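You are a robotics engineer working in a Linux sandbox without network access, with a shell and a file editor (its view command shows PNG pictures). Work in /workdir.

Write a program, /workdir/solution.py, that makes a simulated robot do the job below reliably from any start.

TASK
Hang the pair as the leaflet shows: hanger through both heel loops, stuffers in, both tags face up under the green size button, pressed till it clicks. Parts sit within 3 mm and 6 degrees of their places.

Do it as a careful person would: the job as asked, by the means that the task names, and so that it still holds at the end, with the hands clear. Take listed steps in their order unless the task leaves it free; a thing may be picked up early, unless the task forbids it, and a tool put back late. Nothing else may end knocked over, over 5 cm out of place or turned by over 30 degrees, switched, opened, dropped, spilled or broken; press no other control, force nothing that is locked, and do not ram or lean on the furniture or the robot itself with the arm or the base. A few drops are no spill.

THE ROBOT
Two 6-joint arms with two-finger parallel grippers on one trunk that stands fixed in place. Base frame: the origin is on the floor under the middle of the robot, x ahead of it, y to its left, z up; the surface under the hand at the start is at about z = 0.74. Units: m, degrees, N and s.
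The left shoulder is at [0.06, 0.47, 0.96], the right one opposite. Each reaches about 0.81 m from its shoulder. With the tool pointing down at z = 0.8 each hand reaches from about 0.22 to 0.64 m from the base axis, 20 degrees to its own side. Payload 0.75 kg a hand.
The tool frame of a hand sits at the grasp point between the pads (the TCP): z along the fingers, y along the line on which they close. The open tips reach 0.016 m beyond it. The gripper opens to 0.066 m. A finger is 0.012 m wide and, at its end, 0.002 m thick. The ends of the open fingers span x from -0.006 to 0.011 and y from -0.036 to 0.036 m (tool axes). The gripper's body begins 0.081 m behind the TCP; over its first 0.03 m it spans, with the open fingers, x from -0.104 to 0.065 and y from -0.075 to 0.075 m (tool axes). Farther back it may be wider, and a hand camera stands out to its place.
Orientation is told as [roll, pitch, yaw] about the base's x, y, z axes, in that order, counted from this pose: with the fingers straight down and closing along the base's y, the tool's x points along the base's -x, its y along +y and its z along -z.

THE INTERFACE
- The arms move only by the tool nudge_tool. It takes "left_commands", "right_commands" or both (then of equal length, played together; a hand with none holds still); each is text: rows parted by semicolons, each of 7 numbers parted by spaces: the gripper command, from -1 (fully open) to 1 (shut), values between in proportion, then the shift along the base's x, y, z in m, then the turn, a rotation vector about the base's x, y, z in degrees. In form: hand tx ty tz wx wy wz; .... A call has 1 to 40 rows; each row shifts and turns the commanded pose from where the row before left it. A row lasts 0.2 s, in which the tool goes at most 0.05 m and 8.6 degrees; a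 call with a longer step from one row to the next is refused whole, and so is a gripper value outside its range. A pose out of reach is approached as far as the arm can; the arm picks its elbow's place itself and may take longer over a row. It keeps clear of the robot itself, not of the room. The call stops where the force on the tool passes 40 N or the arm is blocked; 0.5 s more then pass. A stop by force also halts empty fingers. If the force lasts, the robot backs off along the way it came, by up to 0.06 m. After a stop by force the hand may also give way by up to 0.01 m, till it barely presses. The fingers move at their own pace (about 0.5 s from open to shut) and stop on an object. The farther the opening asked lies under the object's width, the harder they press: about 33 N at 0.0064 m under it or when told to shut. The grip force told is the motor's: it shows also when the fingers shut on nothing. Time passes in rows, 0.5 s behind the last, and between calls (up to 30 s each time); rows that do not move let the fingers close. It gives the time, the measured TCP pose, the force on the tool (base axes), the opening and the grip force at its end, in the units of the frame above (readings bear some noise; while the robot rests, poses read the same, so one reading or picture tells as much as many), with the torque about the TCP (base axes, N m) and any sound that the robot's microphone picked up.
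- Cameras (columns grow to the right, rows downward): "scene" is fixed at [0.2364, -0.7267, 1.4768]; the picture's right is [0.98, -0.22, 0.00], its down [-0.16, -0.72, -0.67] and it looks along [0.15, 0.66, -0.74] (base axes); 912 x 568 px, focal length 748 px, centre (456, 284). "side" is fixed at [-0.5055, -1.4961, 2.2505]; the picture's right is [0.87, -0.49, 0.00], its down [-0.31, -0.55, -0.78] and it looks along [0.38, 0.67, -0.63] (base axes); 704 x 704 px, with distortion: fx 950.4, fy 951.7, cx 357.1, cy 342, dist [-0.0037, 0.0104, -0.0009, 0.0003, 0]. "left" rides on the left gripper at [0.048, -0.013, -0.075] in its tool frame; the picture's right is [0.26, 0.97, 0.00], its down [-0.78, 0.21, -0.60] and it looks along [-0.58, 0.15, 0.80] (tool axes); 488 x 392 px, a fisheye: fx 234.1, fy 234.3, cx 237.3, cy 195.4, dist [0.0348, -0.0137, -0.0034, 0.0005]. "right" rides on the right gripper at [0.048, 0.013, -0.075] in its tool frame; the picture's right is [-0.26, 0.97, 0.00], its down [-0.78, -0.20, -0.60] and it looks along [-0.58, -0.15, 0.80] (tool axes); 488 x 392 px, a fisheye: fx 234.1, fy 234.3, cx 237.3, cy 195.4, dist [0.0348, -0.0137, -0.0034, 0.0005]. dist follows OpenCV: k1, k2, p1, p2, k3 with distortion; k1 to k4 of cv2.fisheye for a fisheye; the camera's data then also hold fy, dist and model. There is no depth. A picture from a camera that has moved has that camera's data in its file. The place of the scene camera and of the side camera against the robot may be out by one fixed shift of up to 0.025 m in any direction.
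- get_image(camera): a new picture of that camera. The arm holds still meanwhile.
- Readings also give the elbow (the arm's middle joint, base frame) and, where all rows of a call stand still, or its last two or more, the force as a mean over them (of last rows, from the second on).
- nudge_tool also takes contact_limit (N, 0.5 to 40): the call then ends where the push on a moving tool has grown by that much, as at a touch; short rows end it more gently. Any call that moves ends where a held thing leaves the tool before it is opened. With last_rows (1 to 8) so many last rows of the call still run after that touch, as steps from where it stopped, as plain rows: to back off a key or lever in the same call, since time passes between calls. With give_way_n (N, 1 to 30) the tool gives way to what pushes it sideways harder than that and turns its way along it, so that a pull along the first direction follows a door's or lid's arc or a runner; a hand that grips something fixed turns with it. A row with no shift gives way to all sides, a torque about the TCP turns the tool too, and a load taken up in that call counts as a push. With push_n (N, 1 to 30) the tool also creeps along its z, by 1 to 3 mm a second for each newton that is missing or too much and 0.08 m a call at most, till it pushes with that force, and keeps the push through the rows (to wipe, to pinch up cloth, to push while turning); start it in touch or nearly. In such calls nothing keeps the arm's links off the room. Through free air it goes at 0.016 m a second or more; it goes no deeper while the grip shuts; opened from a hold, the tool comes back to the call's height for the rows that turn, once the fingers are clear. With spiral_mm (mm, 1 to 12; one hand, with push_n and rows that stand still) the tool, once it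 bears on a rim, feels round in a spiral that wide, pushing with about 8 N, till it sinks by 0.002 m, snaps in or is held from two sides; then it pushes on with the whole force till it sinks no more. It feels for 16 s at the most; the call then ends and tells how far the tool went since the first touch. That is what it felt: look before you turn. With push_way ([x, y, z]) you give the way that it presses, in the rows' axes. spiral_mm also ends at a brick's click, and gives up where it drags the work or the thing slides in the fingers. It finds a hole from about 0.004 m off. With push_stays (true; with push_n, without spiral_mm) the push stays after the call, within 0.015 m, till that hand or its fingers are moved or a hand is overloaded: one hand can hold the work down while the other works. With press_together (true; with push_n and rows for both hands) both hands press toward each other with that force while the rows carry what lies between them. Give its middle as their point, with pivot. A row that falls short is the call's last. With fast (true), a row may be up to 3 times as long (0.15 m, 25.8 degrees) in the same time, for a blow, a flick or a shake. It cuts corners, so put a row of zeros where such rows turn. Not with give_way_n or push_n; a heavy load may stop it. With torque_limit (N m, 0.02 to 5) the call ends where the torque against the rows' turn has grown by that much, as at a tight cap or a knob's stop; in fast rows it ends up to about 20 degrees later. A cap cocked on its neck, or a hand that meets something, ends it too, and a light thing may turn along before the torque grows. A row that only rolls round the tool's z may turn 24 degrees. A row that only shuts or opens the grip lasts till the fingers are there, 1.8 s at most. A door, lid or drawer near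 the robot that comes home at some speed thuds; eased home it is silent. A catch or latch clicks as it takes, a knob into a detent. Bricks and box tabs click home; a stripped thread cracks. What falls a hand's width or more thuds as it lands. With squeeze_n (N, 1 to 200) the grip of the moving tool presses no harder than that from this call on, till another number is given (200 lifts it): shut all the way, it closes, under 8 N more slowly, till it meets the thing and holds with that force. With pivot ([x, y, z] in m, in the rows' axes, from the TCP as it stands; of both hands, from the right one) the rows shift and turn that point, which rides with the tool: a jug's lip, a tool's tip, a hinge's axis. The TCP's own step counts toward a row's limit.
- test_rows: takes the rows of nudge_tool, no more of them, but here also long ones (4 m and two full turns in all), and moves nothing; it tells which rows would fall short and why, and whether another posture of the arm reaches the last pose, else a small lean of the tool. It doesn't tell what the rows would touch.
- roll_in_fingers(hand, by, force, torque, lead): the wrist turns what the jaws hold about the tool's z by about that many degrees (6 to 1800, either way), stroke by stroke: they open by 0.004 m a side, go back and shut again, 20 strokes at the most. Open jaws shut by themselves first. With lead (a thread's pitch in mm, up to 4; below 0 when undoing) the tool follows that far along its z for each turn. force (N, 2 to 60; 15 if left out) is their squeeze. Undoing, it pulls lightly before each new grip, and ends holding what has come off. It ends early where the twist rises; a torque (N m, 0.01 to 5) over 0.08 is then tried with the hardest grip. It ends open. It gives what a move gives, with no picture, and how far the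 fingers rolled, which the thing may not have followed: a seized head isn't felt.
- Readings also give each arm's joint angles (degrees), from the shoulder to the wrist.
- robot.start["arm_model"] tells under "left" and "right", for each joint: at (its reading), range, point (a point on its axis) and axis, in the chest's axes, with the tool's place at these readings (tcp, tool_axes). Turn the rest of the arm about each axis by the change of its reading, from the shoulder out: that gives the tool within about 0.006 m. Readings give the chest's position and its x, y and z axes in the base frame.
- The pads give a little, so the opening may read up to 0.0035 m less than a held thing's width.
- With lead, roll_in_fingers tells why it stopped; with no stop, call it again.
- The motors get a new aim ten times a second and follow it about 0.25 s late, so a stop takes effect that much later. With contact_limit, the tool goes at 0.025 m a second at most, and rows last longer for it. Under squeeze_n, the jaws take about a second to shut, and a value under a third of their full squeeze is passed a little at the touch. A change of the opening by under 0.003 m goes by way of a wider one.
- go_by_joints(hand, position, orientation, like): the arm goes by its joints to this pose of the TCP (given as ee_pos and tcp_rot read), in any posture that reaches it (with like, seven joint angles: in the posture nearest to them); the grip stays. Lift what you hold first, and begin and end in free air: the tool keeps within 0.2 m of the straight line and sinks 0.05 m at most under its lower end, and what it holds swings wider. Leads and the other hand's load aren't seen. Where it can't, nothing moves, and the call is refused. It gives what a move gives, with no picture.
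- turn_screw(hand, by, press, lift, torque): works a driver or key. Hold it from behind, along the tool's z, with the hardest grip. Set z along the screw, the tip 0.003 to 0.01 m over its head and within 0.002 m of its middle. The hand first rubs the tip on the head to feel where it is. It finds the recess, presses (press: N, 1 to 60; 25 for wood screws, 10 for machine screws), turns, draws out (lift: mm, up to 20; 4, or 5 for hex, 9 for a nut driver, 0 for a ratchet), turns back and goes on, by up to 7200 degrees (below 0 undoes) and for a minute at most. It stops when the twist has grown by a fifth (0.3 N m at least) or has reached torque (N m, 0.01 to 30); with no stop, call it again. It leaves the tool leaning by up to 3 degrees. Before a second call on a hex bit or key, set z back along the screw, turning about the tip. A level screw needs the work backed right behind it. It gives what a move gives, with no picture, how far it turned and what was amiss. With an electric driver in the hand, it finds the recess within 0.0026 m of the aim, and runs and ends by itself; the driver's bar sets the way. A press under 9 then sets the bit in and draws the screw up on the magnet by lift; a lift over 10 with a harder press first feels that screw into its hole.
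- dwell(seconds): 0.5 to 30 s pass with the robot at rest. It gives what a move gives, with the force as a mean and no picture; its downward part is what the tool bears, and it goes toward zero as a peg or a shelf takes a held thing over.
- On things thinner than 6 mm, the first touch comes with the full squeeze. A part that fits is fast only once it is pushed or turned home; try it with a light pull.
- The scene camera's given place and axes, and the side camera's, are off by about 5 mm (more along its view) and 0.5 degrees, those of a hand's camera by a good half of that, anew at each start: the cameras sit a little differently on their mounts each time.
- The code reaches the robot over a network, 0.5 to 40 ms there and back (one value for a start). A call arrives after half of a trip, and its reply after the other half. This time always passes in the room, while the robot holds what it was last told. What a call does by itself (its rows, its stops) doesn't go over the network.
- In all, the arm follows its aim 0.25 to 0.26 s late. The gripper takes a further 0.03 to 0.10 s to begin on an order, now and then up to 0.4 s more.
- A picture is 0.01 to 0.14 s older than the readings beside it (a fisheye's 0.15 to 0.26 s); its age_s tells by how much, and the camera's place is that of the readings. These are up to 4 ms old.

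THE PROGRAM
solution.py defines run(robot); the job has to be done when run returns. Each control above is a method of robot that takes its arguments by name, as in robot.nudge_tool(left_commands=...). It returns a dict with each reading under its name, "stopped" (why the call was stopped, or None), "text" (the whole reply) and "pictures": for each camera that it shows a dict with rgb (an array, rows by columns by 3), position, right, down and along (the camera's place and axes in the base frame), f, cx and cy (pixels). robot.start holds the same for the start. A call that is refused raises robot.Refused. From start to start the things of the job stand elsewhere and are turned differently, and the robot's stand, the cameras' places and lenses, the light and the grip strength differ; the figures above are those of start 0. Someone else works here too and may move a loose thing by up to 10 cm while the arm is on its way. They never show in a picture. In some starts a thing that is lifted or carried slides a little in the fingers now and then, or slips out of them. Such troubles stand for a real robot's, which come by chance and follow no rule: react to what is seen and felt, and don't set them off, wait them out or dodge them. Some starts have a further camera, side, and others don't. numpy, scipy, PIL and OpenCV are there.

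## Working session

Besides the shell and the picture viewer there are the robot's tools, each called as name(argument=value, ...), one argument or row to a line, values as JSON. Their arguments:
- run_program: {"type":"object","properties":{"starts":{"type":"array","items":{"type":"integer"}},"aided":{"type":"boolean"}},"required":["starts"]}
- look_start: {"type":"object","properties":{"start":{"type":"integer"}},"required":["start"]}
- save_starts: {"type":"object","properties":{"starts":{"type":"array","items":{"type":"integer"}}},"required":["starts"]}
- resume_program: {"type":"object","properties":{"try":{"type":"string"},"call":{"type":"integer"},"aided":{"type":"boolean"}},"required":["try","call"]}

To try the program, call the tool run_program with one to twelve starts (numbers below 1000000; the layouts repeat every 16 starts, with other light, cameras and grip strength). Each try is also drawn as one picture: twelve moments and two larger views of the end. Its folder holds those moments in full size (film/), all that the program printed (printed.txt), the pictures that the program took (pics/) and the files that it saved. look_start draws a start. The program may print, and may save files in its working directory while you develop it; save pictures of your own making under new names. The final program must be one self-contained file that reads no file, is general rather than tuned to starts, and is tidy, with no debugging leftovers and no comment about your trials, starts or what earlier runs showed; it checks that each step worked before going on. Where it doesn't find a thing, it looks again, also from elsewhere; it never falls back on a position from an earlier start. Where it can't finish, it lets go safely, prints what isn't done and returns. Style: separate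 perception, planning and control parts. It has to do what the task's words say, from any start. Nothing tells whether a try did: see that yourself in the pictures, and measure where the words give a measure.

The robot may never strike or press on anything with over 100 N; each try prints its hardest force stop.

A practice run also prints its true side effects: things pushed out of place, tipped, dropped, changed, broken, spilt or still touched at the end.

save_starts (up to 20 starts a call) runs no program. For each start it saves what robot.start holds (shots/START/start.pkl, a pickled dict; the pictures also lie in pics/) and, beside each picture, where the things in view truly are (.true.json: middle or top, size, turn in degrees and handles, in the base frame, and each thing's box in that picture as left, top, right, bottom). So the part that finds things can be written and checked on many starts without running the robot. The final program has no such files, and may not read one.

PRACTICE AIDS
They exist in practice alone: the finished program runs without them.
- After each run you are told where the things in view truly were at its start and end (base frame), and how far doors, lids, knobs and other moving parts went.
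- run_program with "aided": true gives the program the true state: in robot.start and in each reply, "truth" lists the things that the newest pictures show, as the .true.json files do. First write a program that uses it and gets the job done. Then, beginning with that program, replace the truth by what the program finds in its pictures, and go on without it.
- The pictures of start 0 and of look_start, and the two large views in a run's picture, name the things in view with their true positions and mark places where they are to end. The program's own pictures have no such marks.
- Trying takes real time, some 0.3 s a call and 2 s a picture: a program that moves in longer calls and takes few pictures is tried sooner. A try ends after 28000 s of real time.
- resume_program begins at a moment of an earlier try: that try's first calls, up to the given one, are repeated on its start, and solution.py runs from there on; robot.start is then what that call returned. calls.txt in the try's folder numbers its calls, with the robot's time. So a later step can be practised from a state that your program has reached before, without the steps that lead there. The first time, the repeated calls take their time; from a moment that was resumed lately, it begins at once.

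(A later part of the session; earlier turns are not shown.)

```bash
cd /workdir && cat src/60_plan.py
```

```text
# ======================================================================================
# Planning: room for the hand
# ======================================================================================

FINE_GRID = Grid(2 * MM)
FINGER_POINTS = FINGERS[1].surface(3.5 * MM)
HAND_POINTS = HAND.surface(10 * MM)


def finger_points(gap):
    """Points all over both fingers, in the tool frame."""
    one = FINGER_POINTS + (0, gap / 2, 0)
    return np.vstack([one, one * (1, -1, 1)])


def apply_each(poses, points):
    return points @ poses[..., :3, :3].swapaxes(-1, -2) + poses[..., None, :3, 3]


class Obstacles:
    """A height map of bodies, given as (kind, pose), and of a scene's unknown things and the
    deck; grown by a few margins."""

    MARGINS = np.array([0, 2, 4, 8, 14, 22]) * MM

    def __init__(self, bodies, scene=None):
        heights = np.zeros(FINE_GRID.shape, np.float32)
        if scene:
            others = scene.table.heights()
            others[SEARCH_GRID.centres(0)[:, 0].reshape(others.shape) < DECK_EDGE] = DECK_TOP
            heights = cv2.resize(np.float32(np.where(others > TABLE_Z, others, 0)), FINE_GRID.shape[::-1],
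                                 interpolation=cv2.INTER_NEAREST)
        for kind, pose in bodies:
            points = apply(pose, kind.skin)
            np.maximum.at(heights, FINE_GRID.index(points), np.float32(points[:, 2]))
        self.layers = []
        for margin in self.MARGINS:
            disc = cv2.getStructuringElement(cv2.MORPH_ELLIPSE, (2 * round(margin / FINE_GRID.cell) + 1,) * 2)
            self.layers.append(cv2.dilate(heights, disc) + margin)

    def room(self, points):
        """The widest margin that each set of points keeps from the obstacles; negative if none."""
        cells = FINE_GRID.index(points)
        room = np.full(points.shape[:-2], -MM)
        for margin, layer in zip(self.MARGINS, self.layers):
            room = np.where(np.all(points[..., 2] > layer[cells], axis=-1), margin, room)
        return room

    def priced(self, room, prices):
        """The price of each room, from those of touching and of each margin."""
        return np.array(prices)[np.searchsorted(self.MARGINS, room + 1e-9)]

    def passage_cost(self, clouds):
        """What the tightness of a move through these sets of points costs.  It is infinite if they
        touch something, other than in getting out of a tight start."""
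        room = np.minimum(self.room(clouds), clouds[..., 2].min(axis=-1) - TABLE_Z + 5 * MM)
        costs = self.priced(room, (np.inf, 30, 16, 8, 3, 1, 0))
        costs[:min(len(costs) // 4, np.argmax(room >= 0))] = 60
        return costs.max() + 0.15 * costs.sum()

    def hand_cost(self, poses, gap):
        """What the tightness of a hand at these poses costs; infinite where it would touch."""
        body, fingers = apply_each(poses, HAND_POINTS), apply_each(poses, finger_points(gap))
        tips = finger_points(gap)[:, 2] > 0
        rooms = [np.minimum(self.room(body), body[..., 2].min(axis=-1) - TABLE_Z),
                 self.room(fingers[..., ~tips, :]), self.room(fingers[..., tips, :])]
        prices = [(np.inf, np.inf, 14, 5, 1.5, 0.2, 0), (np.inf, 14, 4, 1.5, 0.3, 0, 0), (np.inf, 3, 1, 0.4, 0.1, 0, 0)]
        total = sum(map(self.priced, rooms, prices))
        return np.where(fingers[..., 2].min(axis=-1) > TABLE_Z - 1.5 * MM, total, np.inf)


def standing_bodies(scene, without=()):
    """The things that stand about; a lost one counts where it was last seen."""
    return [(thing.kind, thing.pose) for thing in scene.things if not thing.held and thing not in without]


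# ======================================================================================
# Planning: paths, as joint readings for each row of a call
# ======================================================================================

def eased(twist, step):
    """Shares of a move, slow at both ends, in rows of about that length at most."""
    length = max(np.linalg.norm(twist[:3]) / step, np.linalg.norm(twist[3:]) / min(7 * DEG, 10 * step))
    even = np.linspace(0, 1, max(2, math.ceil(1.3 * length + 1)))[1:]
    return even - 0.5 * np.sin(2 * math.pi * even) / (2 * math.pi)


def straight_path(tool, start, end, step):
    twist = twist_between(start, end)
    return tool.readings_for(np.array([twisted(start, share * twist) for share in eased(twist, step)]))


def paced(tool, course, step):
    """Rows along a finely sampled course of readings, slow at both ends."""
    poses = np.array([tool.pose_at(row) for row in course])
    twists = np.array([twist_between(a, b) for a, b in zip(poses, poses[1:])])
    lengths = np.maximum(np.linalg.norm(twists[:, :3], axis=1), np.linalg.norm(twists[:, 3:], axis=1) * step / (7 * DEG))
    run = np.r_[0, np.cumsum(lengths + 1e-9)]
    marks = run[-1] * eased(np.r_[run[-1], np.zeros(5)], step)
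    return np.array([np.interp(marks, run, joint) for joint in course.T]).T


def headroom(tool, pose):
    """How far the hand can go straight up from a pose."""
    heights = np.arange(0.005, 0.36, 0.005)
    blocked = joint_room(tool.readings_for(np.array([raised(pose, height) for height in heights]))) < -3 * DEG
    return 0.005 * np.argmax(np.r_[blocked, True])


def crossing(tool, start, end, bow, roll_timing):
    """The readings of a swing with all joints turning evenly, but for the wrist's roll, which may
    come early or late.  Its middle is bowed outward and upward by so much."""
    first, last = tool.readings_for(start), tool.readings_for(end)
    shares = np.linspace(0, 1, 8 + int(np.abs(last - first).sum() / (3 * DEG)))
    course = first + np.outer(shares, last - first)
    course[:, 5] = np.interp(shares, roll_timing, (first[5], last[5]))
    poses = np.array([tool.pose_at(row) for row in course])
    outward = np.c_[np.cos(course[:, 0]), np.sin(course[:, 0]), 0 * shares]
    poses[:, :3, 3] += np.minimum(1, 1.3 * np.sin(math.pi * shares))[:, None] * (bow[0] * outward + bow[1] * UP)
    return tool.readings_for(poses), poses


def free_path(scene, tool, end, step=0.03):
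    """Straight up, across and straight down to a pose, by the way that is best for being short and low,
    for keeping the elbow bent and the hand and its load clear; None if every way touches something."""
    obstacles, load = Obstacles(standing_bodies(scene), scene), scene.load_of(tool)
    points = np.vstack([HAND_POINTS, finger_points(tool.gap)[::3]] + ([apply(load.local, load.kind.hull)] if load else []))
    ends = np.array([tool.pose, end])
    levels = ends[:, 2, 3].min() + np.arange(0, 0.3, 0.025)
    lifts = np.unique(np.clip(levels[:, None] - ends[:, 2, 3], 0, [headroom(tool, pose) for pose in ends]), axis=0)
    bows = itertools.product((0, -0.05, -0.1, -0.16, 0.05), (0, 0.05, 0.11))
    ways = [(8 * lift.max() + 9 * np.abs(bow).sum() + 0.8 * (timing != (0, 1)), lift, bow, timing)
            for lift, bow, timing in itertools.product(lifts, bows, ((0, 1), (0, 0.45), (0.55, 1)))]
    least, best, bend = np.inf, None, min(45 * DEG, *tool.readings_for(ends)[:, 2])
    for cost, lift, bow, timing in sorted(ways, key=lambda way: way[0]):
        if cost >= least:
            break
        course, poses = crossing(tool, *map(raised, ends, lift), bow, timing)
        if joint_room(course).min() >= min(-4 * DEG, joint_room(course[[0, -1]]).min() - DEG):
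            cost += obstacles.passage_cost(apply_each(poses, points)) + 0.4 * max(0, bend - course[:, 2].min()) / DEG
            least, best = min((least, best), (cost, (course, poses)), key=lambda option: option[0])
    if best is None:
        return None
    course, poses = best
    up, down = (straight_path(tool, a, b, 0.7 * step)[:None if np.abs(a - b).max() > MM else 0]
                for a, b in ((ends[0], poses[0]), (poses[-1], end)))
    return np.vstack([up, paced(tool, course, step), down])


def parking_pose(tool):
    """Folded over the deck, out of the other arm's way and of the cameras' sight."""
    return tool.pose_at(np.array([-80 * tool.linkage.side, -25, 122, 0, 83, 0]) * DEG)


def lookout_pose(tool, spot, height=0.2):
    """A pose from which the hand's camera sees a spot of the table, or None."""
    away = spot[:2] - tool.linkage.shoulder[:2]
    heading = math.atan2(away[1], away[0])
    for pitch, back in itertools.product((0, -15, -30), (0.05, 0.1, 0.15, 0.2, 0.25)):
        pose = frame((*(spot[:2] - back * unit(away)), TABLE_Z + height),
                     rot_z(heading) @ rot_y(pitch * DEG) @ TOOL_DOWN)
        if joint_room(tool.readings_for(pose)) > 5 * DEG and back >= -0.004 * pitch:
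            return pose
    return None


# ======================================================================================
# Planning: grasps
# ======================================================================================

@dataclass
class Grasp:
    """The tool's pose in a part's frame, the part's width there, how wide to open for it, and
    whether the fingertips must bear on what the part lies on."""
    pose: np.ndarray
    width: float
    opening: float
    cost: float
    on_surface: bool = False


def pinch(x, z, heading, pitch, roll, width, spare, cost=0.0):
    """A grasp with the middle of the fingertips at (x, 0, z) in the part's frame; in millimetres
    and degrees.  A negative pitch leans the hand toward its camera."""
    turn = rot_z(heading * DEG) @ rot_x(roll * DEG) @ rot_y(pitch * DEG) @ TOOL_DOWN
    pose = frame(np.array([x, 0, z]) * MM - turn @ FINGERTIP, turn)
    return Grasp(pose, width * MM, min(FULL_GAP, (width + 2 * spare) * MM),
                 cost + (pitch / 25) ** 2 + (roll / 6) ** 2)


def shows_point(grasp, point):
    """Whether a point of the part (millimetres) lies within the hand camera's picture."""
    seen = apply(inverse(grasp.pose), np.array(point) * MM) - (0.048, 0, -0.075)
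    return -77 * DEG < math.atan2(seen[0], seen[2]) < 2 * DEG


def grasps_of(kind):
    pitches, headings = range(-55, 46, 5) if kind.lying_height else range(-45, 41, 5), range(0, 360, 15)

    def sine(degrees):
        return abs(math.sin(degrees * DEG))

    if kind is HANGER:
        return [pinch(-28.1, 7 + 4 * sine(pitch), heading, pitch, 0, 6.8, 7, 0.5 * sine(heading) ** 2)
                for heading in headings for pitch in pitches]
    if kind is BUTTON:
        return ([pinch(0, 6 + 3 * sine(pitch), heading, pitch, 0, 18.6, 7) for heading in headings for pitch in pitches]
                + [pinch(0, 9.5, heading, pitch, 0, 18.6, 4, 2) for heading in range(0, 360, 5) for pitch in (-55, -50, 45)])
    if kind is STUFFER:
        return [pinch(0, 52, heading, pitch, roll, 39.6 if heading % 180 else 30.8, 5, 0.5 * bool(heading % 180))
                for heading in (0, 90, 180, 270) for pitch in pitches for roll in (-8, 0, 8)]
    if kind in SHOES:
        grasps = [pinch(x, z, heading, pitch, roll, 58, 8, (64 - x) / 20 + (z - 48) / 5)
                  for x, z in ((48, 48), (56, 48), (64, 48), (40, 55), (52, 55))
                  for heading in (0, 180) for pitch in range(-60, 36, 5) for roll in range(-15, 16, 5)]
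        grasps += [pinch(x, z, slant + 90 - 90 * flip, -flip * pitch, flip * math.copysign(roll, slant), 58, 8,
                         (64 - x) / 20 + (z - 48) / 5 + (slant / 13) ** 2)
                   for x, z in ((38, 51), (42, 55)) for slant in (-22, -12, 12, 22) for flip in (1, -1)
                   for pitch in range(20, 46, 5) for roll in (0, 5, 10, 15)]
        for grasp in grasps:
            grasp.cost += 0 if shows_point(grasp, (0, 0, 72)) else 2.5
        return [grasp for grasp in grasps if apply(grasp.pose, [0, 0, -0.015])[0] < 0.071]
    overhanging = [pinch(x, -3 - 20 * sine(roll), heading, pitch, roll, 40, 4, abs(roll) / 4 - (x + 36) / 15)
                   for x in (-36, -41) for heading in (0, 180) for pitch in pitches for roll in (-8, -4, 0, 4, 8)]
    return overhanging + [replace(pinch(x, 1.8 + 5 * sine(pitch), heading, pitch, 0, 40, 4, 5 + abs(pitch) / 4),
                                  on_surface=True)
                          for x in (-36, -24) for heading in (0, 180) for pitch in range(-20, 21, 5)]


GRASPS = {kind: grasps_of(kind) for kind in (HANGER, STUFFER, BUTTON) + SHOES + TAGS}


def reach_cost(tool, poses):
    """What nearness to the joints' limits costs at these tool poses; infinite beyond them.
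    A nearly straight elbow makes the hand unsteady."""
    readings = tool.readings_for(poses)
    room, bend = joint_room(readings), readings[..., 2] - JOINT_LOW[2]
    cost = 3 * np.maximum(1 - room / (14 * DEG), 0) ** 2 + 7 * np.maximum(1 - bend / (50 * DEG), 0) ** 2
    return np.where(room > 0, cost, np.inf)


def standing_cost(tool, kind, poses, obstacles, wanted=True):
    """For each (wanted) grasp of a kind, the cost of holding the part at the worst of these poses."""
    grasps = GRASPS[kind]
    hands = np.array(poses)[:, None] @ np.array([grasp.pose for grasp in grasps])
    lifted = hands.copy()
    lifted[..., 2, 3] += 0.03
    cost = np.where(wanted, np.maximum(reach_cost(tool, hands), reach_cost(tool, lifted)).max(axis=0), np.inf)
    openings = np.array([grasp.opening for grasp in grasps])
    for opening in np.unique(openings):
        chosen = np.isfinite(cost) & (openings == opening)
        if chosen.any():
            cost[chosen] += obstacles.hand_cost(hands[:, chosen], opening).max(axis=0)
    return cost


def picking_cost(tool, kind, pose, obstacles):
    return standing_cost(tool, kind, [pose], obstacles) + [grasp.cost for grasp in GRASPS[kind]]


# ======================================================================================
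# Planning: where the parts go, and how they get there
# ======================================================================================

@dataclass
class Goal:
    """A part's place on a base (None for the room), and the shifts from it, in the base's axes,
    by way of which the part comes in."""
    base: Thing
    local: np.ndarray
    approach: np.ndarray = field(default_factory=lambda: np.array([(0, 0, 20), (0, 0, 4)]) * MM)

    @property
    def pose(self):
        return self.local if self.base is None else self.base.pose @ self.local

    def off(self, shift):
        """The pose moved by a shift in the base's axes."""
        return shifted(self.pose, shift if self.base is None else self.base.pose[:3, :3] @ shift)

    def track(self):
        """The poses that the part passes at its lowest."""
        entry = self.approach[0] * (1, 1, 0)
        return [self.off(share * entry) for share in ((1, 0.5, 0) if entry.any() else (0,))]

    def variants(self, kind):
        """The same place with the part turned in each way that makes no difference."""
        count = min(24, round(2 * math.pi / kind.period))
        return [Goal(self.base, self.local @ flat(0, 0, 0, 2 * math.pi * k / count), self.approach)
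                for k in range(count)]

    def leg_of(self, thing):
        """The index of the last shift that a thing on its way in has passed, or the number of shifts
< truncated lines 294-297 >
...gs * legs, axis=1), 0, 1)
        aside = np.linalg.norm(self.approach + shares[:, None] * legs - offset, axis=1)
        if self.base is None or aside.min() > 8 * MM or max(self.miss(thing)[1:]) > 25 * DEG:
            return None
        if np.linalg.norm(offset) > 8 * MM:
            return max(1, np.argmin(aside))
        return len(legs) - (not offset[2] < 4 * MM < self.approach[-1, 2])

    def offset(self, thing):
        """Where a thing's middle is, from where it should be."""
        return thing.middle - apply(self.pose, thing.kind.mesh.centre)

    def miss(self, thing):
        """How far a thing is from the place: its middle's distance, its turn and its tilt."""
        error = inverse(self.pose) @ thing.pose
        return np.linalg.norm(self.offset(thing)), abs(wrap(yaw_of(error), thing.kind.period)), tilt_of(error)


@dataclass(eq=False)
class Step:
    """A step of the leaflet: a kind of part, its place on the jig, the step that it rests on."""
    kind: Kind
    on_jig: np.ndarray
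    base: "Step"
    approach: list
    thing: Thing = None
    tries: int = 0
    corrections: int = 0

    def is_within(self, scene, millimetres):
        """Whether its part sits within that distance, and twice as many degrees, of its place."""
        if self.thing is None or not self.thing.found:
            return False
        distance, turn, tilt = self.goal(scene).miss(self.thing)
        return scene.latched if self.kind is BUTTON else distance < millimetres * MM and max(turn, tilt) < 2 * millimetres * DEG

    def planned_goal(self, scene):
        return Goal(scene.one(JIG), self.on_jig, np.array(self.approach) * MM)

    def goal(self, scene):
        """The place as it follows from where the base truly lies.  The tags keep square to the jig
        though the hanger has play on its pins; a stuffer makes up for half of what its shoe is off."""
        planned = self.planned_goal(scene)
        if self.base is None:
            return planned
        base, local = self.base.thing, inverse(self.base.on_jig) @ self.on_jig
        shares = (0, 0, 0, 0, 0, 1) if base.kind is HANGER else (0.5, 0.5, 0, 0, 0, 0)
        local = twisted(local, shares * twist_between(local, inverse(base.pose) @ planned.pose))
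        return Goal(base, local, planned.approach)


def leaflet_steps():
    def from_above(*heights):
        return [(0, 0, height) for height in heights]

    hanger = Step(HANGER, place(0, 0, 70), None, from_above(36, 14))
    shoes = [Step(kind, place(18.3, 42.7 * side, 0), None,
                  [(2, 30 * side, 82), (2, 30 * side, 30), (2, 29 * side, 1), (2, 14 * side, 1), (2, 0, 1)])
             for kind, side in zip(SHOES, (1, -1))]
    on_insole = frame(np.array([46.8, 0, 23.3]) * MM, rot_y(1.4 * DEG))
    stuffers = [Step(STUFFER, shoe.on_jig @ on_insole, shoe, [(1, -side, 76), (1, -side, 56), (0.7, 0, 10)])
                for shoe, side in zip(shoes, (1, -1))]
    return [hanger, *shoes, *stuffers,
            Step(KRAFT_TAG, place(-28.1, 0, 74, -90), hanger, from_above(38, 20)),
            Step(BARCODE_TAG, place(-28.1, 0, 75, 90), hanger, from_above(38, 19)),
            Step(BUTTON, place(-28.1, 0, 76), hanger, from_above(36, 17))]


@dataclass
class Carry:
    """One pick and place."""
    thing: Thing
    tool: Tool
    grasp: Grasp
    goal: Goal
    cost: float


class Planner:
    """Chooses the next carry toward a step, minding the steps still to come."""

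    EASY, RELAY = 7.0, 4.0

    def __init__(self, scene, steps):
        self.scene, self.steps = scene, steps
        self.failures = []

    def take_stock(self):
        """Notes for each step which part, if any, lies at or about its place."""
        for step in self.steps:
            step.thing = None
            for thing in self.scene.all(step.kind) if step.base is None or step.base.thing else ():
                goal = step.goal(self.scene)
                if thing.found and not thing.held and np.linalg.norm((inverse(goal.pose) @ thing.pose)[:3, 3]) < 0.016:
                    step.thing = thing
                    thing.attach(goal.base)

    def candidates(self, step):
        """The things that could serve for a step."""
        if step.thing:
            return [step.thing]
        return [thing for thing in self.scene.all(step.kind) if all(other.thing is not thing for other in self.steps)]

    def is_loose(self, thing):
        return not thing.held and thing.kind is not JIG and all(step.thing is not thing for step in self.steps)

    def loose_things(self):
        return [thing for thing in self.scene.things if thing.found and thing.kind in GRASPS and self.is_loose(thing)]

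    def open_steps(self):
        return [step for step in self.steps if step.thing is None]

    def zones(self, steps):
        return [(step.kind, pose) for step in steps for pose in step.planned_goal(self.scene).track()]

    def obstacles(self, without, extra=()):
        without = without + [rider for thing in without if thing for rider in self.scene.riders(thing)]
        return Obstacles(standing_bodies(self.scene, without) + list(extra), self.scene)

    def obstacles_at(self, step):
        """What will stand about when the time of that step has come."""
        earlier = [other for other in self.steps[:self.steps.index(step)] if other.thing is None]
        return self.obstacles(self.loose_things() + [step.thing],
                              [(other.kind, other.planned_goal(self.scene).pose) for other in earlier])

    def distrust(self, thing, tool):
        """For each grasp, a cost for being like those with which this hand failed on the thing."""
        turns = np.array([grasp.pose[:3, :3] for grasp in GRASPS[thing.kind]])
        return sum(2.5 * (np.sum(turns * failure.grasp.pose[:3, :3], axis=(1, 2)) > 1 + 2 * math.cos(18 * DEG))
                   for failure in self.failures if failure.thing is thing and failure.tool is tool)

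    def direct(self, thing, start, goal, obstacles, goal_obstacles):
        """The cheapest way for one hand to take a part from a pose to a goal, or None."""
        best, kind = None, thing.kind
        for tool in self.scene.tools.values():
            picking = picking_cost(tool, kind, start, obstacles) + self.distrust(thing, tool)
            for variant in goal.variants(kind):
                wanted = picking < (best.cost if best else np.inf)
                costs = picking + standing_cost(tool, kind, variant.track(), goal_obstacles, wanted)
                index = np.argmin(costs)
                cost = costs[index] + 0.1 * abs(wrap(yaw_of(variant.pose) - yaw_of(start)))
                if cost < (best.cost if best else np.inf):
                    best = Carry(thing, tool, GRASPS[kind][index], variant, cost)
        return best

    def free_places(self, thing, obstacles):
        """Poses where a part can wait, a tag on a pedestal; and a cost for lying near other things."""
        scene, kind = self.scene, thing.kind
        if kind in TAGS:
            middle = flat(*kind.mesh.centre[:2])
            poses = np.array([scene.one(REST).pose @ ON_REST[tag] @ middle @ place(0, 0, 0, turn) @ inverse(middle)
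                              for tag in TAGS for turn in range(0, 360, 15)])
            poses = poses[obstacles.room(apply_each(poses, kind.hull) + 4.3 * MM * UP) >= 4 * MM]
            return poses, np.zeros(len(poses))
        taken = (obstacles.layers[0][::2, ::2] > 0) | ~scene.table.support()
        distances = cv2.distanceTransform(np.uint8(~taken), cv2.DIST_L2, 5) * SEARCH_GRID.cell
        poses = np.array([flat(x, y, TABLE_Z, yaw) for x in np.arange(0.26, 0.66, 0.025)
                          for y in np.arange(-0.6, 0.6, 0.035) for yaw in np.arange(0, kind.period - 1e-9, 22.5 * DEG)])
        outline = cv2.convexHull(np.float32(kind.hull[:, :2]))[:, 0]
        room = distances[SEARCH_GRID.index(apply_each(poses, np.vstack([level(outline, 0), kind.hull[::25]])))].min(axis=1)
        return poses[room > 0.015], 200 * np.maximum(0.032 - room[room > 0.015], 0)

    def relay(self, thing, step, waits):
        """The first leg of the cheapest way to a step's place by a free place, or None.  If the other
        hand goes on from there, it may set the part down once more for a better grasp.  A thing that
        waits keeps out of the way of the steps before its own."""
        kind, start, goal = thing.kind, thing.pose, step.planned_goal(self.scene)
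        now, then = self.obstacles([thing]), self.obstacles_at(step)
        meanwhile = self.obstacles([thing], self.zones(self.open_steps())) if waits else now
        later = meanwhile if waits else then
        places, extra = self.free_places(thing, meanwhile)
        extra += sum(np.linalg.norm(places[:, :2, 3] - end[:2, 3], axis=1) for end in (start, goal.pose))
        hands = np.array([grasp.pose for grasp in GRASPS[kind]])
        own = np.array([grasp.cost for grasp in GRASPS[kind]])

        def estimate(tool, costs):
            """For each place, the cost of the best grasp that also reaches it."""
            usable = np.argsort(costs)[:np.isfinite(costs).sum()]
            usable = usable[np.unique(np.geomspace(1, len(usable) + 1e-6, 50).astype(int)) - 1] if len(usable) else usable
            return (reach_cost(tool, places[:, None] @ hands[usable]) + costs[usable]).min(axis=1, initial=np.inf)

        tools = list(self.scene.tools.values())
        placing = [[own + standing_cost(tool, kind, variant.track(), then) for variant in goal.variants(kind)[:2]]
                   for tool in tools]
        regrasping = {tool: self.RELAY + 2 + np.min(costs) for tool, costs in zip(tools, placing)}
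        other = dict(zip(tools, tools[::-1]))
        second = np.min([estimate(tool, costs) for tool, variants in zip(tools, placing) for costs in variants], 0)
        bounds = extra + np.min([estimate(tool, picking_cost(tool, kind, start, now))
                                 + np.minimum(second, estimate(other[tool], own) + regrasping[other[tool]])
                                 for tool in tools], 0)
        best = None
        for rank, index in enumerate(np.argsort(bounds)[:60]):
            if bounds[index] >= (best.cost - 0.5 if best else np.inf) or best and rank > 20:
                break
            leg = self.direct(thing, start, Goal(None, places[index]), now, now)
            if leg:
                onward, partner = self.direct(thing, leg.goal.pose, goal, later, then), other[leg.tool]
                by_regrasping = picking_cost(partner, kind, leg.goal.pose, later).min() + regrasping[partner]
                cost = leg.cost + extra[index] + min(onward.cost if onward else np.inf, by_regrasping)
                best = replace(leg, cost=cost) if cost < (best.cost if best else np.inf) else best
        return best

    def placing_cost(self, thing, poses):
        """What it costs to bring a held thing to each of these poses, as it sits in the fingers."""
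        hands = np.array(poses) @ inverse(thing.local)
        return reach_cost(thing.parent, hands) + self.obstacles([]).hand_cost(hands, thing.parent.gap + 0.01)

    def resting_place(self, thing):
        """The handiest free place for putting down a held thing, or None."""
        places, costs = self.free_places(thing, self.obstacles([]))
        costs += (reach_cost(thing.parent, places @ inverse(thing.local))
                  + 5 * np.linalg.norm(places[:, :3, 3] - thing.pose[:3, 3], axis=1))
        places, costs = (array[np.argsort(costs)[:60]] for array in (places, costs))
        costs = costs + self.placing_cost(thing, places) if len(places) else costs
        return Goal(None, places[np.argmin(costs)]) if np.isfinite(costs).any() else None

    def landings(self, thing):
        """Poses on top of other things in which a part may have landed, falling from where it is."""
        heights, poses = self.obstacles([thing]).layers[0], []
        for x, y in itertools.product((0, -0.02, 0.02), repeat=2):
            pose = settled(shifted(thing.pose, (x, y, 0)), np.eye(4))
            z = np.percentile(heights[FINE_GRID.index(apply(pose, thing.kind.hull))], 75)
            if TABLE_Z + 3 * MM < z < thing.pose[2, 3] + 0.01:
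                poses.append(raised(pose, z))
        return poses

    def ease_of_picking(self, thing, obstacles):
        return min(picking_cost(tool, thing.kind, thing.pose, obstacles).min() for tool in self.scene.tools.values())

    def crowding(self, thing):
        """The loose neighbour that makes a thing hard to pick up, if there is one."""
        cost = self.ease_of_picking(thing, self.obstacles([thing]))
        for other in self.loose_things() if cost > self.EASY else ():
            if other is not thing and np.linalg.norm(other.middle - thing.middle) < 0.2:
                if self.ease_of_picking(thing, self.obstacles([thing, other])) < cost - 6:
                    return other
        return None

    def in_the_way(self, thing, step):
        """A loose thing that lies where the step's part must go, or that it would hem in."""
        goal = step.planned_goal(self.scene)
        zone = Obstacles(self.zones([step]))
        for other in self.loose_things():
            if other is thing or np.linalg.norm(other.middle - apply(goal.pose, step.kind.mesh.centre)) > 0.25:
                continue
            if step.kind in SHOES and zone.room(apply(other.pose, other.kind.hull)) < 14 * MM:
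                return other
            hemmed = self.ease_of_picking(other, self.obstacles([other, thing], [(step.kind, goal.pose)]))
            if hemmed > self.EASY and hemmed > self.ease_of_picking(other, self.obstacles([other, thing])) + 6:
                return other
        return None

    def put_aside(self, thing, depth=2):
        """The carry that takes a thing, or first what hems it in, out of the way."""
        neighbour = depth and self.crowding(thing)
        carry = neighbour and self.put_aside(neighbour, depth - 1)
        return carry or self.relay(thing, [step for step in self.open_steps() if step.kind is thing.kind][-1], True)

    def next_carry(self, step, things):
        """The next carry toward a step with one of these things; None if there is no way."""
        options = []
        for thing in things:
            obstacles = self.obstacles([thing])
            carry = self.direct(thing, thing.pose, step.goal(self.scene), obstacles, obstacles)
            options.append((carry.cost if carry else np.inf, thing, carry))
        cost, thing, carry = min(options, key=lambda option: option[0])
        blocker = None if step.thing else self.in_the_way(thing, step) or self.crowding(thing)
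        aside = blocker and self.put_aside(blocker)
        if aside or cost < self.EASY or step.thing:
            return aside or carry
        relay = self.relay(thing, step, False)
        return relay if relay and relay.cost + self.RELAY < cost else carry
```

```bash
cd /workdir && cat src/50_eyes.py src/45_detect.py
```

```text
# ======================================================================================
# Perception: keeping the estimate up to date
# ======================================================================================

TABLE = flat(0, 0, TABLE_Z)


@dataclass
class Sighting:
    """A fit, with how it bears on the belief and the noise that comes on top of it."""
    fit: EdgeFit
    rows: np.ndarray
    noise: np.ndarray
    faintness: float = 0.0

    @property
    def good(self):
        return self.fit.merit + self.faintness > GOOD_MATCH and self.fit.surprise < 30

    @property
    def hidden(self):
        return self.fit.count < EdgeFit.FEWEST

    @property
    def refuted(self):
        """Whether much of the thing should show, and does not."""
        return not self.hidden and self.fit.score + self.faintness + 1.2 / math.sqrt(self.fit.count + 1) < 0.33


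class Scene:
    """All that is known of the robot and the things."""

    def __init__(self, start):
        self.belief = Belief()
        self.tools = {hand: Tool(self.belief, hand, start) for hand in HANDS}
        self.cameras = {hand: tool.camera for hand, tool in self.tools.items()}
        for name, data in start["pictures"].items():
            if name not in HANDS:
                self.cameras[name] = Frame(self.belief, Picture(data).told_pose, sigmas(14, 0.6))
        kinds = [JIG, REST, LEFT_SHOE, RIGHT_SHOE, HANGER, KRAFT_TAG, BARCODE_TAG, STUFFER, STUFFER, BUTTON]
        self.things = [Thing(self.belief, kind) for kind in kinds + OTHER_BUTTONS]
        for kind, pose in ON_REST.items():
            self.one(kind).reset(pose, sigmas((1.5, 1.5, 0.3), (0.3, 0.3, 2)), self.one(REST))
        self.table = TableMap()
        self.pictures = {}
        self.latched = False

    def listen(self, text):
        """Notes from a reply's sounds whether the button has clicked on, or has come off again."""
        for sound in re.findall(r"snap|click|pop", " ".join(re.findall(r"heard.*", text))):
            self.latched = sound != "pop"

    def one(self, kind):
        return self.all(kind)[0]

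    def all(self, kind):
        return [thing for thing in self.things if thing.kind is kind]

    def robot_bodies(self, camera):
        """The robot's own parts that may hide something from a camera, in the room's frame."""
        bodies = [(DECK, np.eye(4))]
        for hand, tool in self.tools.items():
            bodies += [(mesh, tool.pose @ pose) for mesh, pose in tool.fingers(FINGER_MASKS)]
            if hand == camera:
                bodies.append((RAIL_MASK, tool.pose))
            else:
                elbow, wrist, axes, _ = tool.linkage.chain(tool.joints.readings + tool.joints.offsets)
                limbs = [tube(np.array(ends) / MM, 50, "unknown", axes[1])
                         for ends in ((tool.linkage.shoulder - 0.12 * UP, tool.linkage.shoulder),
                                      (tool.linkage.shoulder, elbow), (elbow, wrist))]
                bodies += [(HAND, tool.pose), (Mesh(limbs), np.eye(4))]
        return bodies

    def view(self, camera, without=()):
        """What a camera should see around some things; behind them there may be more than the table."""
        pose = self.cameras[camera].pose
        bodies = [(thing.kind.mesh, thing.pose) for thing in self.things if thing.found and thing not in without]
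        view = View(self.pictures[camera], inverse(pose) @ TABLE,
                    [(mesh, inverse(pose) @ place) for mesh, place in bodies + self.robot_bodies(camera)])
        if without:
            view.is_plain = lambda points: self.table.plain[SEARCH_GRID.index(apply(pose, points))]
        return view

    def match(self, camera, view, item, mesh, roughness, leeway=0.0):
        """Fits a frame's mesh to a picture, starting from the estimate."""
        eye = self.cameras[camera]
        rows, guess = item.rows_from(eye), inverse(eye.pose) @ item.pose
        reach = np.linalg.norm(apply(guess, mesh.centre))
        noise = spread_about(frame(mesh.centre), np.repeat([0.5 * roughness + 0.001 * reach,
                                                            roughness / mesh.radius + 0.25 * DEG], 3))
        fit = best_fit(view, mesh, guess, self.belief.spread(rows) + noise + leeway, roughness)
        on_table = np.mean(np.r_[np.any(fit.outline.pairs == MATERIAL["table"], axis=1), 0])
        return Sighting(fit, rows, noise, item.kind.faintness * on_table if isinstance(item, Thing) else 0.0)

    def accept(self, sighting):
        if sighting.good:
            self.belief.observe(sighting.rows, sighting.fit.information, sighting.fit.pull, sighting.noise)
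        return sighting

    def sight(self, camera, thing, may_have_moved=False):
        """Corrects the estimate by what a camera's last picture shows of a thing."""
        view, kind = self.view(camera, [thing]), thing.kind
        steady = self.match(camera, view, thing, kind.mesh, kind.roughness)
        if may_have_moved and not steady.hidden or steady.refuted and thing.kind is not JIG:
            moved = self.match(camera, view, thing, kind.mesh, kind.roughness, thing.leeway())
            gain = moved.fit.merit - steady.fit.merit
            needed = -0.01 if steady.fit.surprise > 16 else 0.04 + 0.5 * max(0, steady.fit.merit - SURE_MATCH)
            if moved.good and gain > needed:
                thing.loosen(thing.leeway())
                return self.accept(moved)
        return self.accept(steady)

    def sight_fingers(self, hand):
        """Finds where the camera sits on its hand from the outline of the open fingers."""
        tool = self.tools[hand]
        mesh = Mesh([mesh.placed(pose) for mesh, pose in tool.fingers(FINGERS)])
        backdrop = frame((0, 0, 0.3), rot_x(math.pi) @ rot_y(0.3))
        view = View(self.pictures[hand], backdrop, [])
        sighting = self.match(hand, view, tool, mesh, 0.15 * MM)
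        if sighting.fit.merit > (GOOD_MATCH if tool.finger_fits else SURE_MATCH - 0.015 * tool.finger_looks):
            tool.finger_fits += self.accept(sighting).good
        tool.finger_looks += 1

    def take_in(self, camera, picture, watched=()):
        """Corrects the estimate by a new picture.  Returns the sighting of each thing tried;
        the watched things are those that may have moved."""
        self.pictures[camera] = picture
        if camera in HANDS:
            tool = self.tools[camera]
            if tool.finger_fits < 5 and not self.load_of(tool) and tool.gap > 0.015:
                self.sight_fingers(camera)
        into = inverse(self.cameras[camera].pose)

        def size(thing):
            """How large the thing looks; zero if it is out of the picture."""
            middle = apply(into, thing.middle)
            angle = thing.kind.mesh.radius / np.linalg.norm(middle)
            return angle * (middle[2] > 0 and picture.shows(picture.project(middle[None]), -angle * picture.focal[0])[0])

        least = 0.06 if camera in HANDS else 0.0
        things = [thing for thing in self.things if thing.found and (thing in watched or size(thing) > least)]
        things.sort(key=lambda thing: (not thing.held, thing in watched, -size(thing)))
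        return {thing: self.sight(camera, thing, thing in watched) for thing in things}

    def weigh_side(self, camera, shoe):
        """Adds what a picture tells of whether a shoe is the left one, and names both shoes anew."""
        view = self.view(camera, [shoe])
        left, right = (self.match(camera, view, shoe, kind.mesh, kind.roughness, 0.1 * shoe.leeway()).fit
                       for kind in SHOES)
        if max(left.merit, right.merit) > GOOD_MATCH:
            shoe.leftness += (left.score - right.score) * min(left.count, right.count)
        shoes = sorted(self.all(LEFT_SHOE) + self.all(RIGHT_SHOE), key=lambda thing: -thing.leftness)
        for thing, kind in zip(shoes, SHOES):
            thing.kind = kind

    def load_of(self, tool):
        return next((thing for thing in self.things if thing.parent is tool), None)

    def riders(self, thing):
        """The things that lie on this one, directly or on each other."""
        direct = [other for other in self.things if other.parent is thing]
        return direct + [rider for other in direct for rider in self.riders(other)]

    def lose(self, thing):
        """The thing's pose is no longer known; what was held is taken to lie under the hand."""
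        if thing.held:
            thing.reset(flat(*thing.pose[:2, 3], TABLE_Z, yaw_of(thing.pose)), np.zeros(6))
        if thing.found:
            thing.leads = [(thing.parent, thing.local)]
        for lost in [thing] + self.riders(thing):
            lost.found = False

    def jostle(self, thing):
        """A thing may have been nudged, the hanger within its play, and what lies on it with it or not."""
        sigma = sigmas((0.15, 0.15, 0.02), (0.02, 0.02, 1)) if thing.kind is HANGER else sigmas((0.45, 0.3, 0.02), (0.02, 0.02, 0.3))
        riders = [other for other in self.things if other.parent is thing]
        for rider in riders:
            rider.attach(thing.parent)
        for part in [thing] + riders:
            part.loosen(np.diag(sigma ** 2))
        for rider in riders:
            rider.attach(thing)

    def refind_load(self, tool, to_beat):
        """Looks for a held thing that has swung about the line between the fingertips."""
        thing = self.load_of(tool)
        view, pivot, local = self.view(tool.hand, [thing]), frame(FINGERTIP), thing.local
        trials = []
        for angle in np.arange(-60, 61, 10) * DEG:
            thing.local = pivot @ frame((0, 0, 0), rot_y(angle)) @ inverse(pivot) @ local
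            fit = self.match(tool.hand, view, thing, thing.kind.mesh, thing.kind.roughness, 3 * thing.leeway()).fit
            trials.append((fit.merit, tool.camera.local @ fit.pose))
        merit, best = max(trials, key=lambda trial: trial[0])
        found = merit > max(GOOD_MATCH, to_beat + 0.12)
        thing.local = best if found else local
        thing.loosen(found * thing.leeway())
        return found and self.sight(tool.hand, thing).good

    def follow_leads(self, thing, cameras):
        """Tries the likely poses of a lost thing in the last pictures of these cameras."""
        last, trials = (thing.local, np.zeros(6), thing.parent), []
        for (parent, local), name in itertools.product(thing.leads, cameras):
            thing.reset(local, np.zeros(6), parent)
            leeway = thing.level_spread(sigmas((6, 6, 3), (6, 6, 10)))
            fit = self.match(name, self.view(name), thing, thing.kind.mesh, thing.kind.roughness, leeway).fit
            trials.append((fit.merit - 0.6 / math.sqrt(fit.count + 1) - 0.003 * fit.surprise, name, parent, local, leeway))
        merit, name, parent, local, leeway = max(trials, key=lambda trial: trial[0])
        if merit < GOOD_MATCH + 0.05:
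            thing.reset(*last)
            return False
        thing.reset(local, np.zeros(6), parent)
        thing.loosen(leeway)
        self.confirm(thing, name, cameras)
        return True

    def confirm(self, thing, first, cameras):
        """A thing has been found by one camera; all of them refine its pose."""
        parts = [thing] + self.riders(thing)
        for part in parts:
            part.found, part.sought, part.leads = True, False, []
            self.table.explain(apply(part.pose, part.kind.hull))
        for name, part in itertools.product([first] + [name for name in cameras if name != first], parts):
            self.sight(name, part)

    def finds(self, thing, mesh, cameras):
        """Yields places on the table where a thing may be, as (camera, fit, stance)."""
        kind, top = thing.kind, cv2.erode(np.uint8(self.table.support()), np.ones((5, 5))) > 0
        for name in cameras:
            picture, camera, view = self.pictures[name], self.cameras[name].pose, self.view(name)
            alone = View(picture, view.ground, [])
            for spot in colour_spots(picture, camera, label_materials(view, camera), kind, top)[:4]:
                least, best = GOOD_MATCH, None
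                for stance, period in kind.stances()[:None if thing.may_have_toppled else 1]:
                    fit = fit_at_spot(view, camera, mesh, kind.roughness, stance, period, spot)
                    merit = fit.merit - 0.05 * (stance[2, 3] > 0)
                    if (merit > least and fit.count > 0.4 * len(alone.outline(mesh, fit.pose))
                            and self.has_room(mesh, camera @ fit.pose)):
                        least, best = merit, (name, fit, stance)
                if best:
                    yield best

    def evidence(self, thing, mesh, cameras):
        """How far these cameras together bear a thing's pose out; negative if they speak against it."""
        sightings = [self.match(name, self.view(name), thing, mesh, thing.kind.roughness) for name in cameras]
        return sum((sighting.fit.score + sighting.faintness - 0.25) * math.sqrt(sighting.fit.count)
                   for sighting in sightings if not sighting.hidden)

    def discover(self, thing, cameras):
        """Looks for a thing at its leads and all over the table, in the last pictures of these cameras."""
        self.lose(thing)
        if thing.leads and self.follow_leads(thing, cameras):
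            return True
        mesh = Mesh([part.kind.mesh.placed(inverse(thing.pose) @ part.pose) for part in [thing] + self.riders(thing)])
        most, best, last = 0.0, None, (thing.local, np.zeros(6), thing.parent)
        for name, fit, stance in self.finds(thing, mesh, cameras):
            thing.reset(fit.pose, sigmas(3, 3), self.cameras[name])
            evidence = self.evidence(thing, mesh, cameras)
            if evidence > most:
                most, best = evidence, (name, fit, stance)
                if fit.merit > SURE_MATCH and evidence > 3:
                    break
        if best is None:
            thing.reset(*last)
            return False
        name, fit, stance = best
        thing.reset(fit.pose, sigmas(3, 3), self.cameras[name])
        thing.attach(None)
        self.set_on_table(thing, stance)
        self.confirm(thing, name, cameras)
        return True

    def has_room(self, mesh, pose):
        """Whether no other thing stands in the middle of this place."""
        middle = apply(pose, mesh.centre)
        for other in self.things:
            corners = other.kind.mesh.vertices[:, :2]
            inside = apply(inverse(other.pose), middle)[:2]
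            if other.found and not other.held and np.all((inside > corners.min(0)) & (inside < corners.max(0))):
                return False
        return True

    def set_on_table(self, thing, stance):
        """Takes in that the thing lies on the table in this stance."""
        twist = twist_between(thing.pose, settled(thing.pose, TABLE @ stance))
        information = np.diag([0, 0, 1, 1, 1, 0] / sigmas(0.2, 0.15) ** 2)
        thing.loosen(np.diag(sigmas(1, 0.5) ** 2))
        rows = np.kron(np.eye(2), thing.pose[:3, :3]) @ thing.rows()
        self.belief.observe(rows, information, information @ twist, np.zeros((6, 6)))

    def map_table(self, cameras):
        for name in cameras:
            pose = self.cameras[name].pose
            self.table.add(self.pictures[name], pose, label_materials(self.view(name), pose))


# ======================================================================================
# Perception: finding things by their colours
# ======================================================================================

class Grid:
    """Square cells over the part of the table that the arms reach."""

    LOW, HIGH = np.array([0.1, -0.8]), np.array([0.9, 0.8])

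    def __init__(self, cell):
        self.cell = cell
        self.shape = tuple(np.round((self.HIGH - self.LOW) / cell).astype(int))

    def centres(self, z):
        return level(self.LOW + (np.argwhere(np.ones(self.shape)) + 0.5) * self.cell, z)

    def index(self, points):
        cells = np.clip(((points[..., :2] - self.LOW) / self.cell).astype(int), 0, np.array(self.shape) - 1)
        return cells[..., 0], cells[..., 1]


SEARCH_GRID = Grid(4 * MM)


def label_materials(view, camera):
    """The likeliest material of each pixel, with the colours taken relative to the table's;
    'unknown' where a body of the view covers it."""
    picture = view.picture
    rows, columns = np.mgrid[1:picture.height:3, 1:picture.width:3]
    pixels = np.c_[columns.ravel(), rows.ravel()]
    rays = picture.rays(pixels)
    depth, material = cast(rays, view.bodies, view.ground)
    covered = (material != MATERIAL["table"]) | ~picture.shows(pixels, 0)
    hits = apply(camera, rays * depth[:, None])
    ahead = ~covered & (np.abs(hits[:, 0] - 0.5) < 0.3) & (np.abs(hits[:, 1]) < 0.6)
    table = PALETTE_FEATURES[MATERIAL["table"]]
    sample = np.vstack([picture.features[rows, columns].reshape(-1, 3)[ahead], table])
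    greenest = sample[sample[:, 1] <= np.percentile(sample[:, 1], 35)]
    shade = np.float32([0.55, 1, 1])
    features = (picture.features - np.median(greenest, axis=0) + table).reshape(-1, 3) * shade
    palette = PALETTE_FEATURES[:MATERIAL["unknown"]] * shade
    closeness = features @ palette.T - 0.5 * np.sum(palette ** 2, axis=1)
    labels = np.uint8(np.argmax(closeness, axis=1).reshape(picture.height, picture.width))
    covered = cv2.resize(np.float32(covered.reshape(rows.shape)), labels.shape[::-1])
    labels[covered > 0] = MATERIAL["unknown"]
    return labels


def seen_from_above(picture, camera, labels, z):
    """The labels of a picture laid on the level plane at that height."""
    points = apply(inverse(camera), SEARCH_GRID.centres(z))
    pixels = picture.project(points)
    shown = picture.shows(pixels) & (points[:, 2] > 0.03)
    laid = np.full(len(points), MATERIAL["unknown"], np.uint8)
    laid[shown] = labels[tuple(np.int32(pixels[shown, ::-1] + 0.5).T)]
    return laid.reshape(SEARCH_GRID.shape)


def colour_spots(picture, camera, labels, kind, area):
    """Places in an area of the grid where a patch of the kind's colours and size stands out, the
    plainest first."""
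    size = np.ptp(kind.mesh.vertices, axis=0)
    laid = seen_from_above(picture, camera, labels, TABLE_Z + 0.6 * size[2])
    mask = np.float32(np.isin(laid, [MATERIAL[colour] for colour in kind.colours]))
    blur = 0.4 * math.sqrt(size[0] * size[1]) / SEARCH_GRID.cell
    response = cv2.GaussianBlur(mask, (0, 0), blur) - cv2.GaussianBlur(mask, (0, 0), 2.5 * blur)
    peaks = area & (response == cv2.dilate(response, np.ones((int(3 * blur) | 1,) * 2))) & (response > 0.08)
    spots = SEARCH_GRID.centres(TABLE_Z)[peaks.ravel()]
    spots = spots[np.argsort(-response[peaks])]
    return spots[(spots[:, 0] > DECK_EDGE) & (spots[:, 0] < 0.8)]


def fit_at_spot(view, camera, mesh, roughness, stance, period, spot):
    """The best fit of a mesh that lies in a stance near a spot, turned any way."""
    turns = math.ceil(period * mesh.radius / max(min(0.025, 0.6 * mesh.radius), 0.2 * mesh.radius))
    sigma = sigmas((5 + 0.15 * mesh.radius / MM,) * 2 + (1,), (0.5, 0.5, 0.5 * period / turns / DEG))
    spread = spread_about(frame(mesh.centre, stance[:3, :3].T), sigma) + 1e-12 * np.eye(6)
    centred = flat(*-apply(stance, mesh.centre)[:2]) @ stance
    fits = [EdgeFit(view, mesh, inverse(camera) @ flat(*spot, yaw) @ centred, spread, roughness).search()
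            for yaw in np.arange(turns) * period / turns]
    fits.sort(key=lambda fit: -fit.score)
    return max((fit.refine() for fit in fits[:4]), key=lambda fit: fit.merit)


class TableMap:
    """Which cells of the table have been seen bare, and for each viewpoint which lay behind
    something strange."""

    TALLEST = 0.3

    def __init__(self):
        self.bare = np.zeros(SEARCH_GRID.shape, bool)
        self.plain = np.ones(SEARCH_GRID.shape, bool)
        self.strange = []

    def add(self, picture, camera, labels):
        laid = seen_from_above(picture, camera, labels, TABLE_Z)
        bare = np.isin(laid, [MATERIAL[name] for name in ("table", "green", "lit green")])
        self.bare |= cv2.erode(np.uint8(bare), np.ones((3, 3))) > 0
        self.strange.append((camera[:3, 3], np.uint8(~bare & (laid != MATERIAL["unknown"]))))
        self._mark_plain()

    def explain(self, points):
        """What lay behind a known body, given by its points, is strange no more."""
        for eye, cells in self.strange:
            shadow = eye + (points - eye) * (eye[2] - TABLE_Z) / np.maximum(eye[2] - points[:, 2:], 0.01)
            outline = cv2.convexHull(np.c_[SEARCH_GRID.index(shadow)[::-1]].astype(np.int32))
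            cv2.fillConvexPoly(cells, outline, 0)
            cv2.polylines(cells, [outline], True, 0, 3)
        self._mark_plain()

    def _mark_plain(self):
        self.plain = (cv2.dilate(np.uint8(self.support()), np.ones((11, 11))) > 0) & (self.heights() == TABLE_Z)

    def support(self):
        """The cells that belong to the table's top."""
        if not self.bare.any():
            return self.bare
        _, patches, stats, _ = cv2.connectedComponentsWithStats(np.uint8(self.bare))
        cells = np.argwhere(patches == 1 + np.argmax(stats[1:, cv2.CC_STAT_AREA]))
        return cv2.fillConvexPoly(np.zeros(self.bare.shape, np.uint8), cv2.convexHull(cells[:, ::-1]), 1) > 0

    def heights(self):
        """A cautious height for whatever else stands on the table or behind it."""
        beyond_edge = np.maximum.accumulate(self.support(), axis=0)
        strange = np.any([cells for _, cells in self.strange], axis=0)
        blocked = cv2.morphologyEx(np.uint8(strange & ~self.bare & beyond_edge), cv2.MORPH_OPEN, np.ones((5, 5)))
        _, patches, stats, _ = cv2.connectedComponentsWithStats(blocked)
        tall = np.minimum(self.TALLEST, 2 * SEARCH_GRID.cell * np.sqrt(stats[:, cv2.CC_STAT_AREA]))
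        return TABLE_Z + np.where(patches > 0, tall[patches], 0)
```

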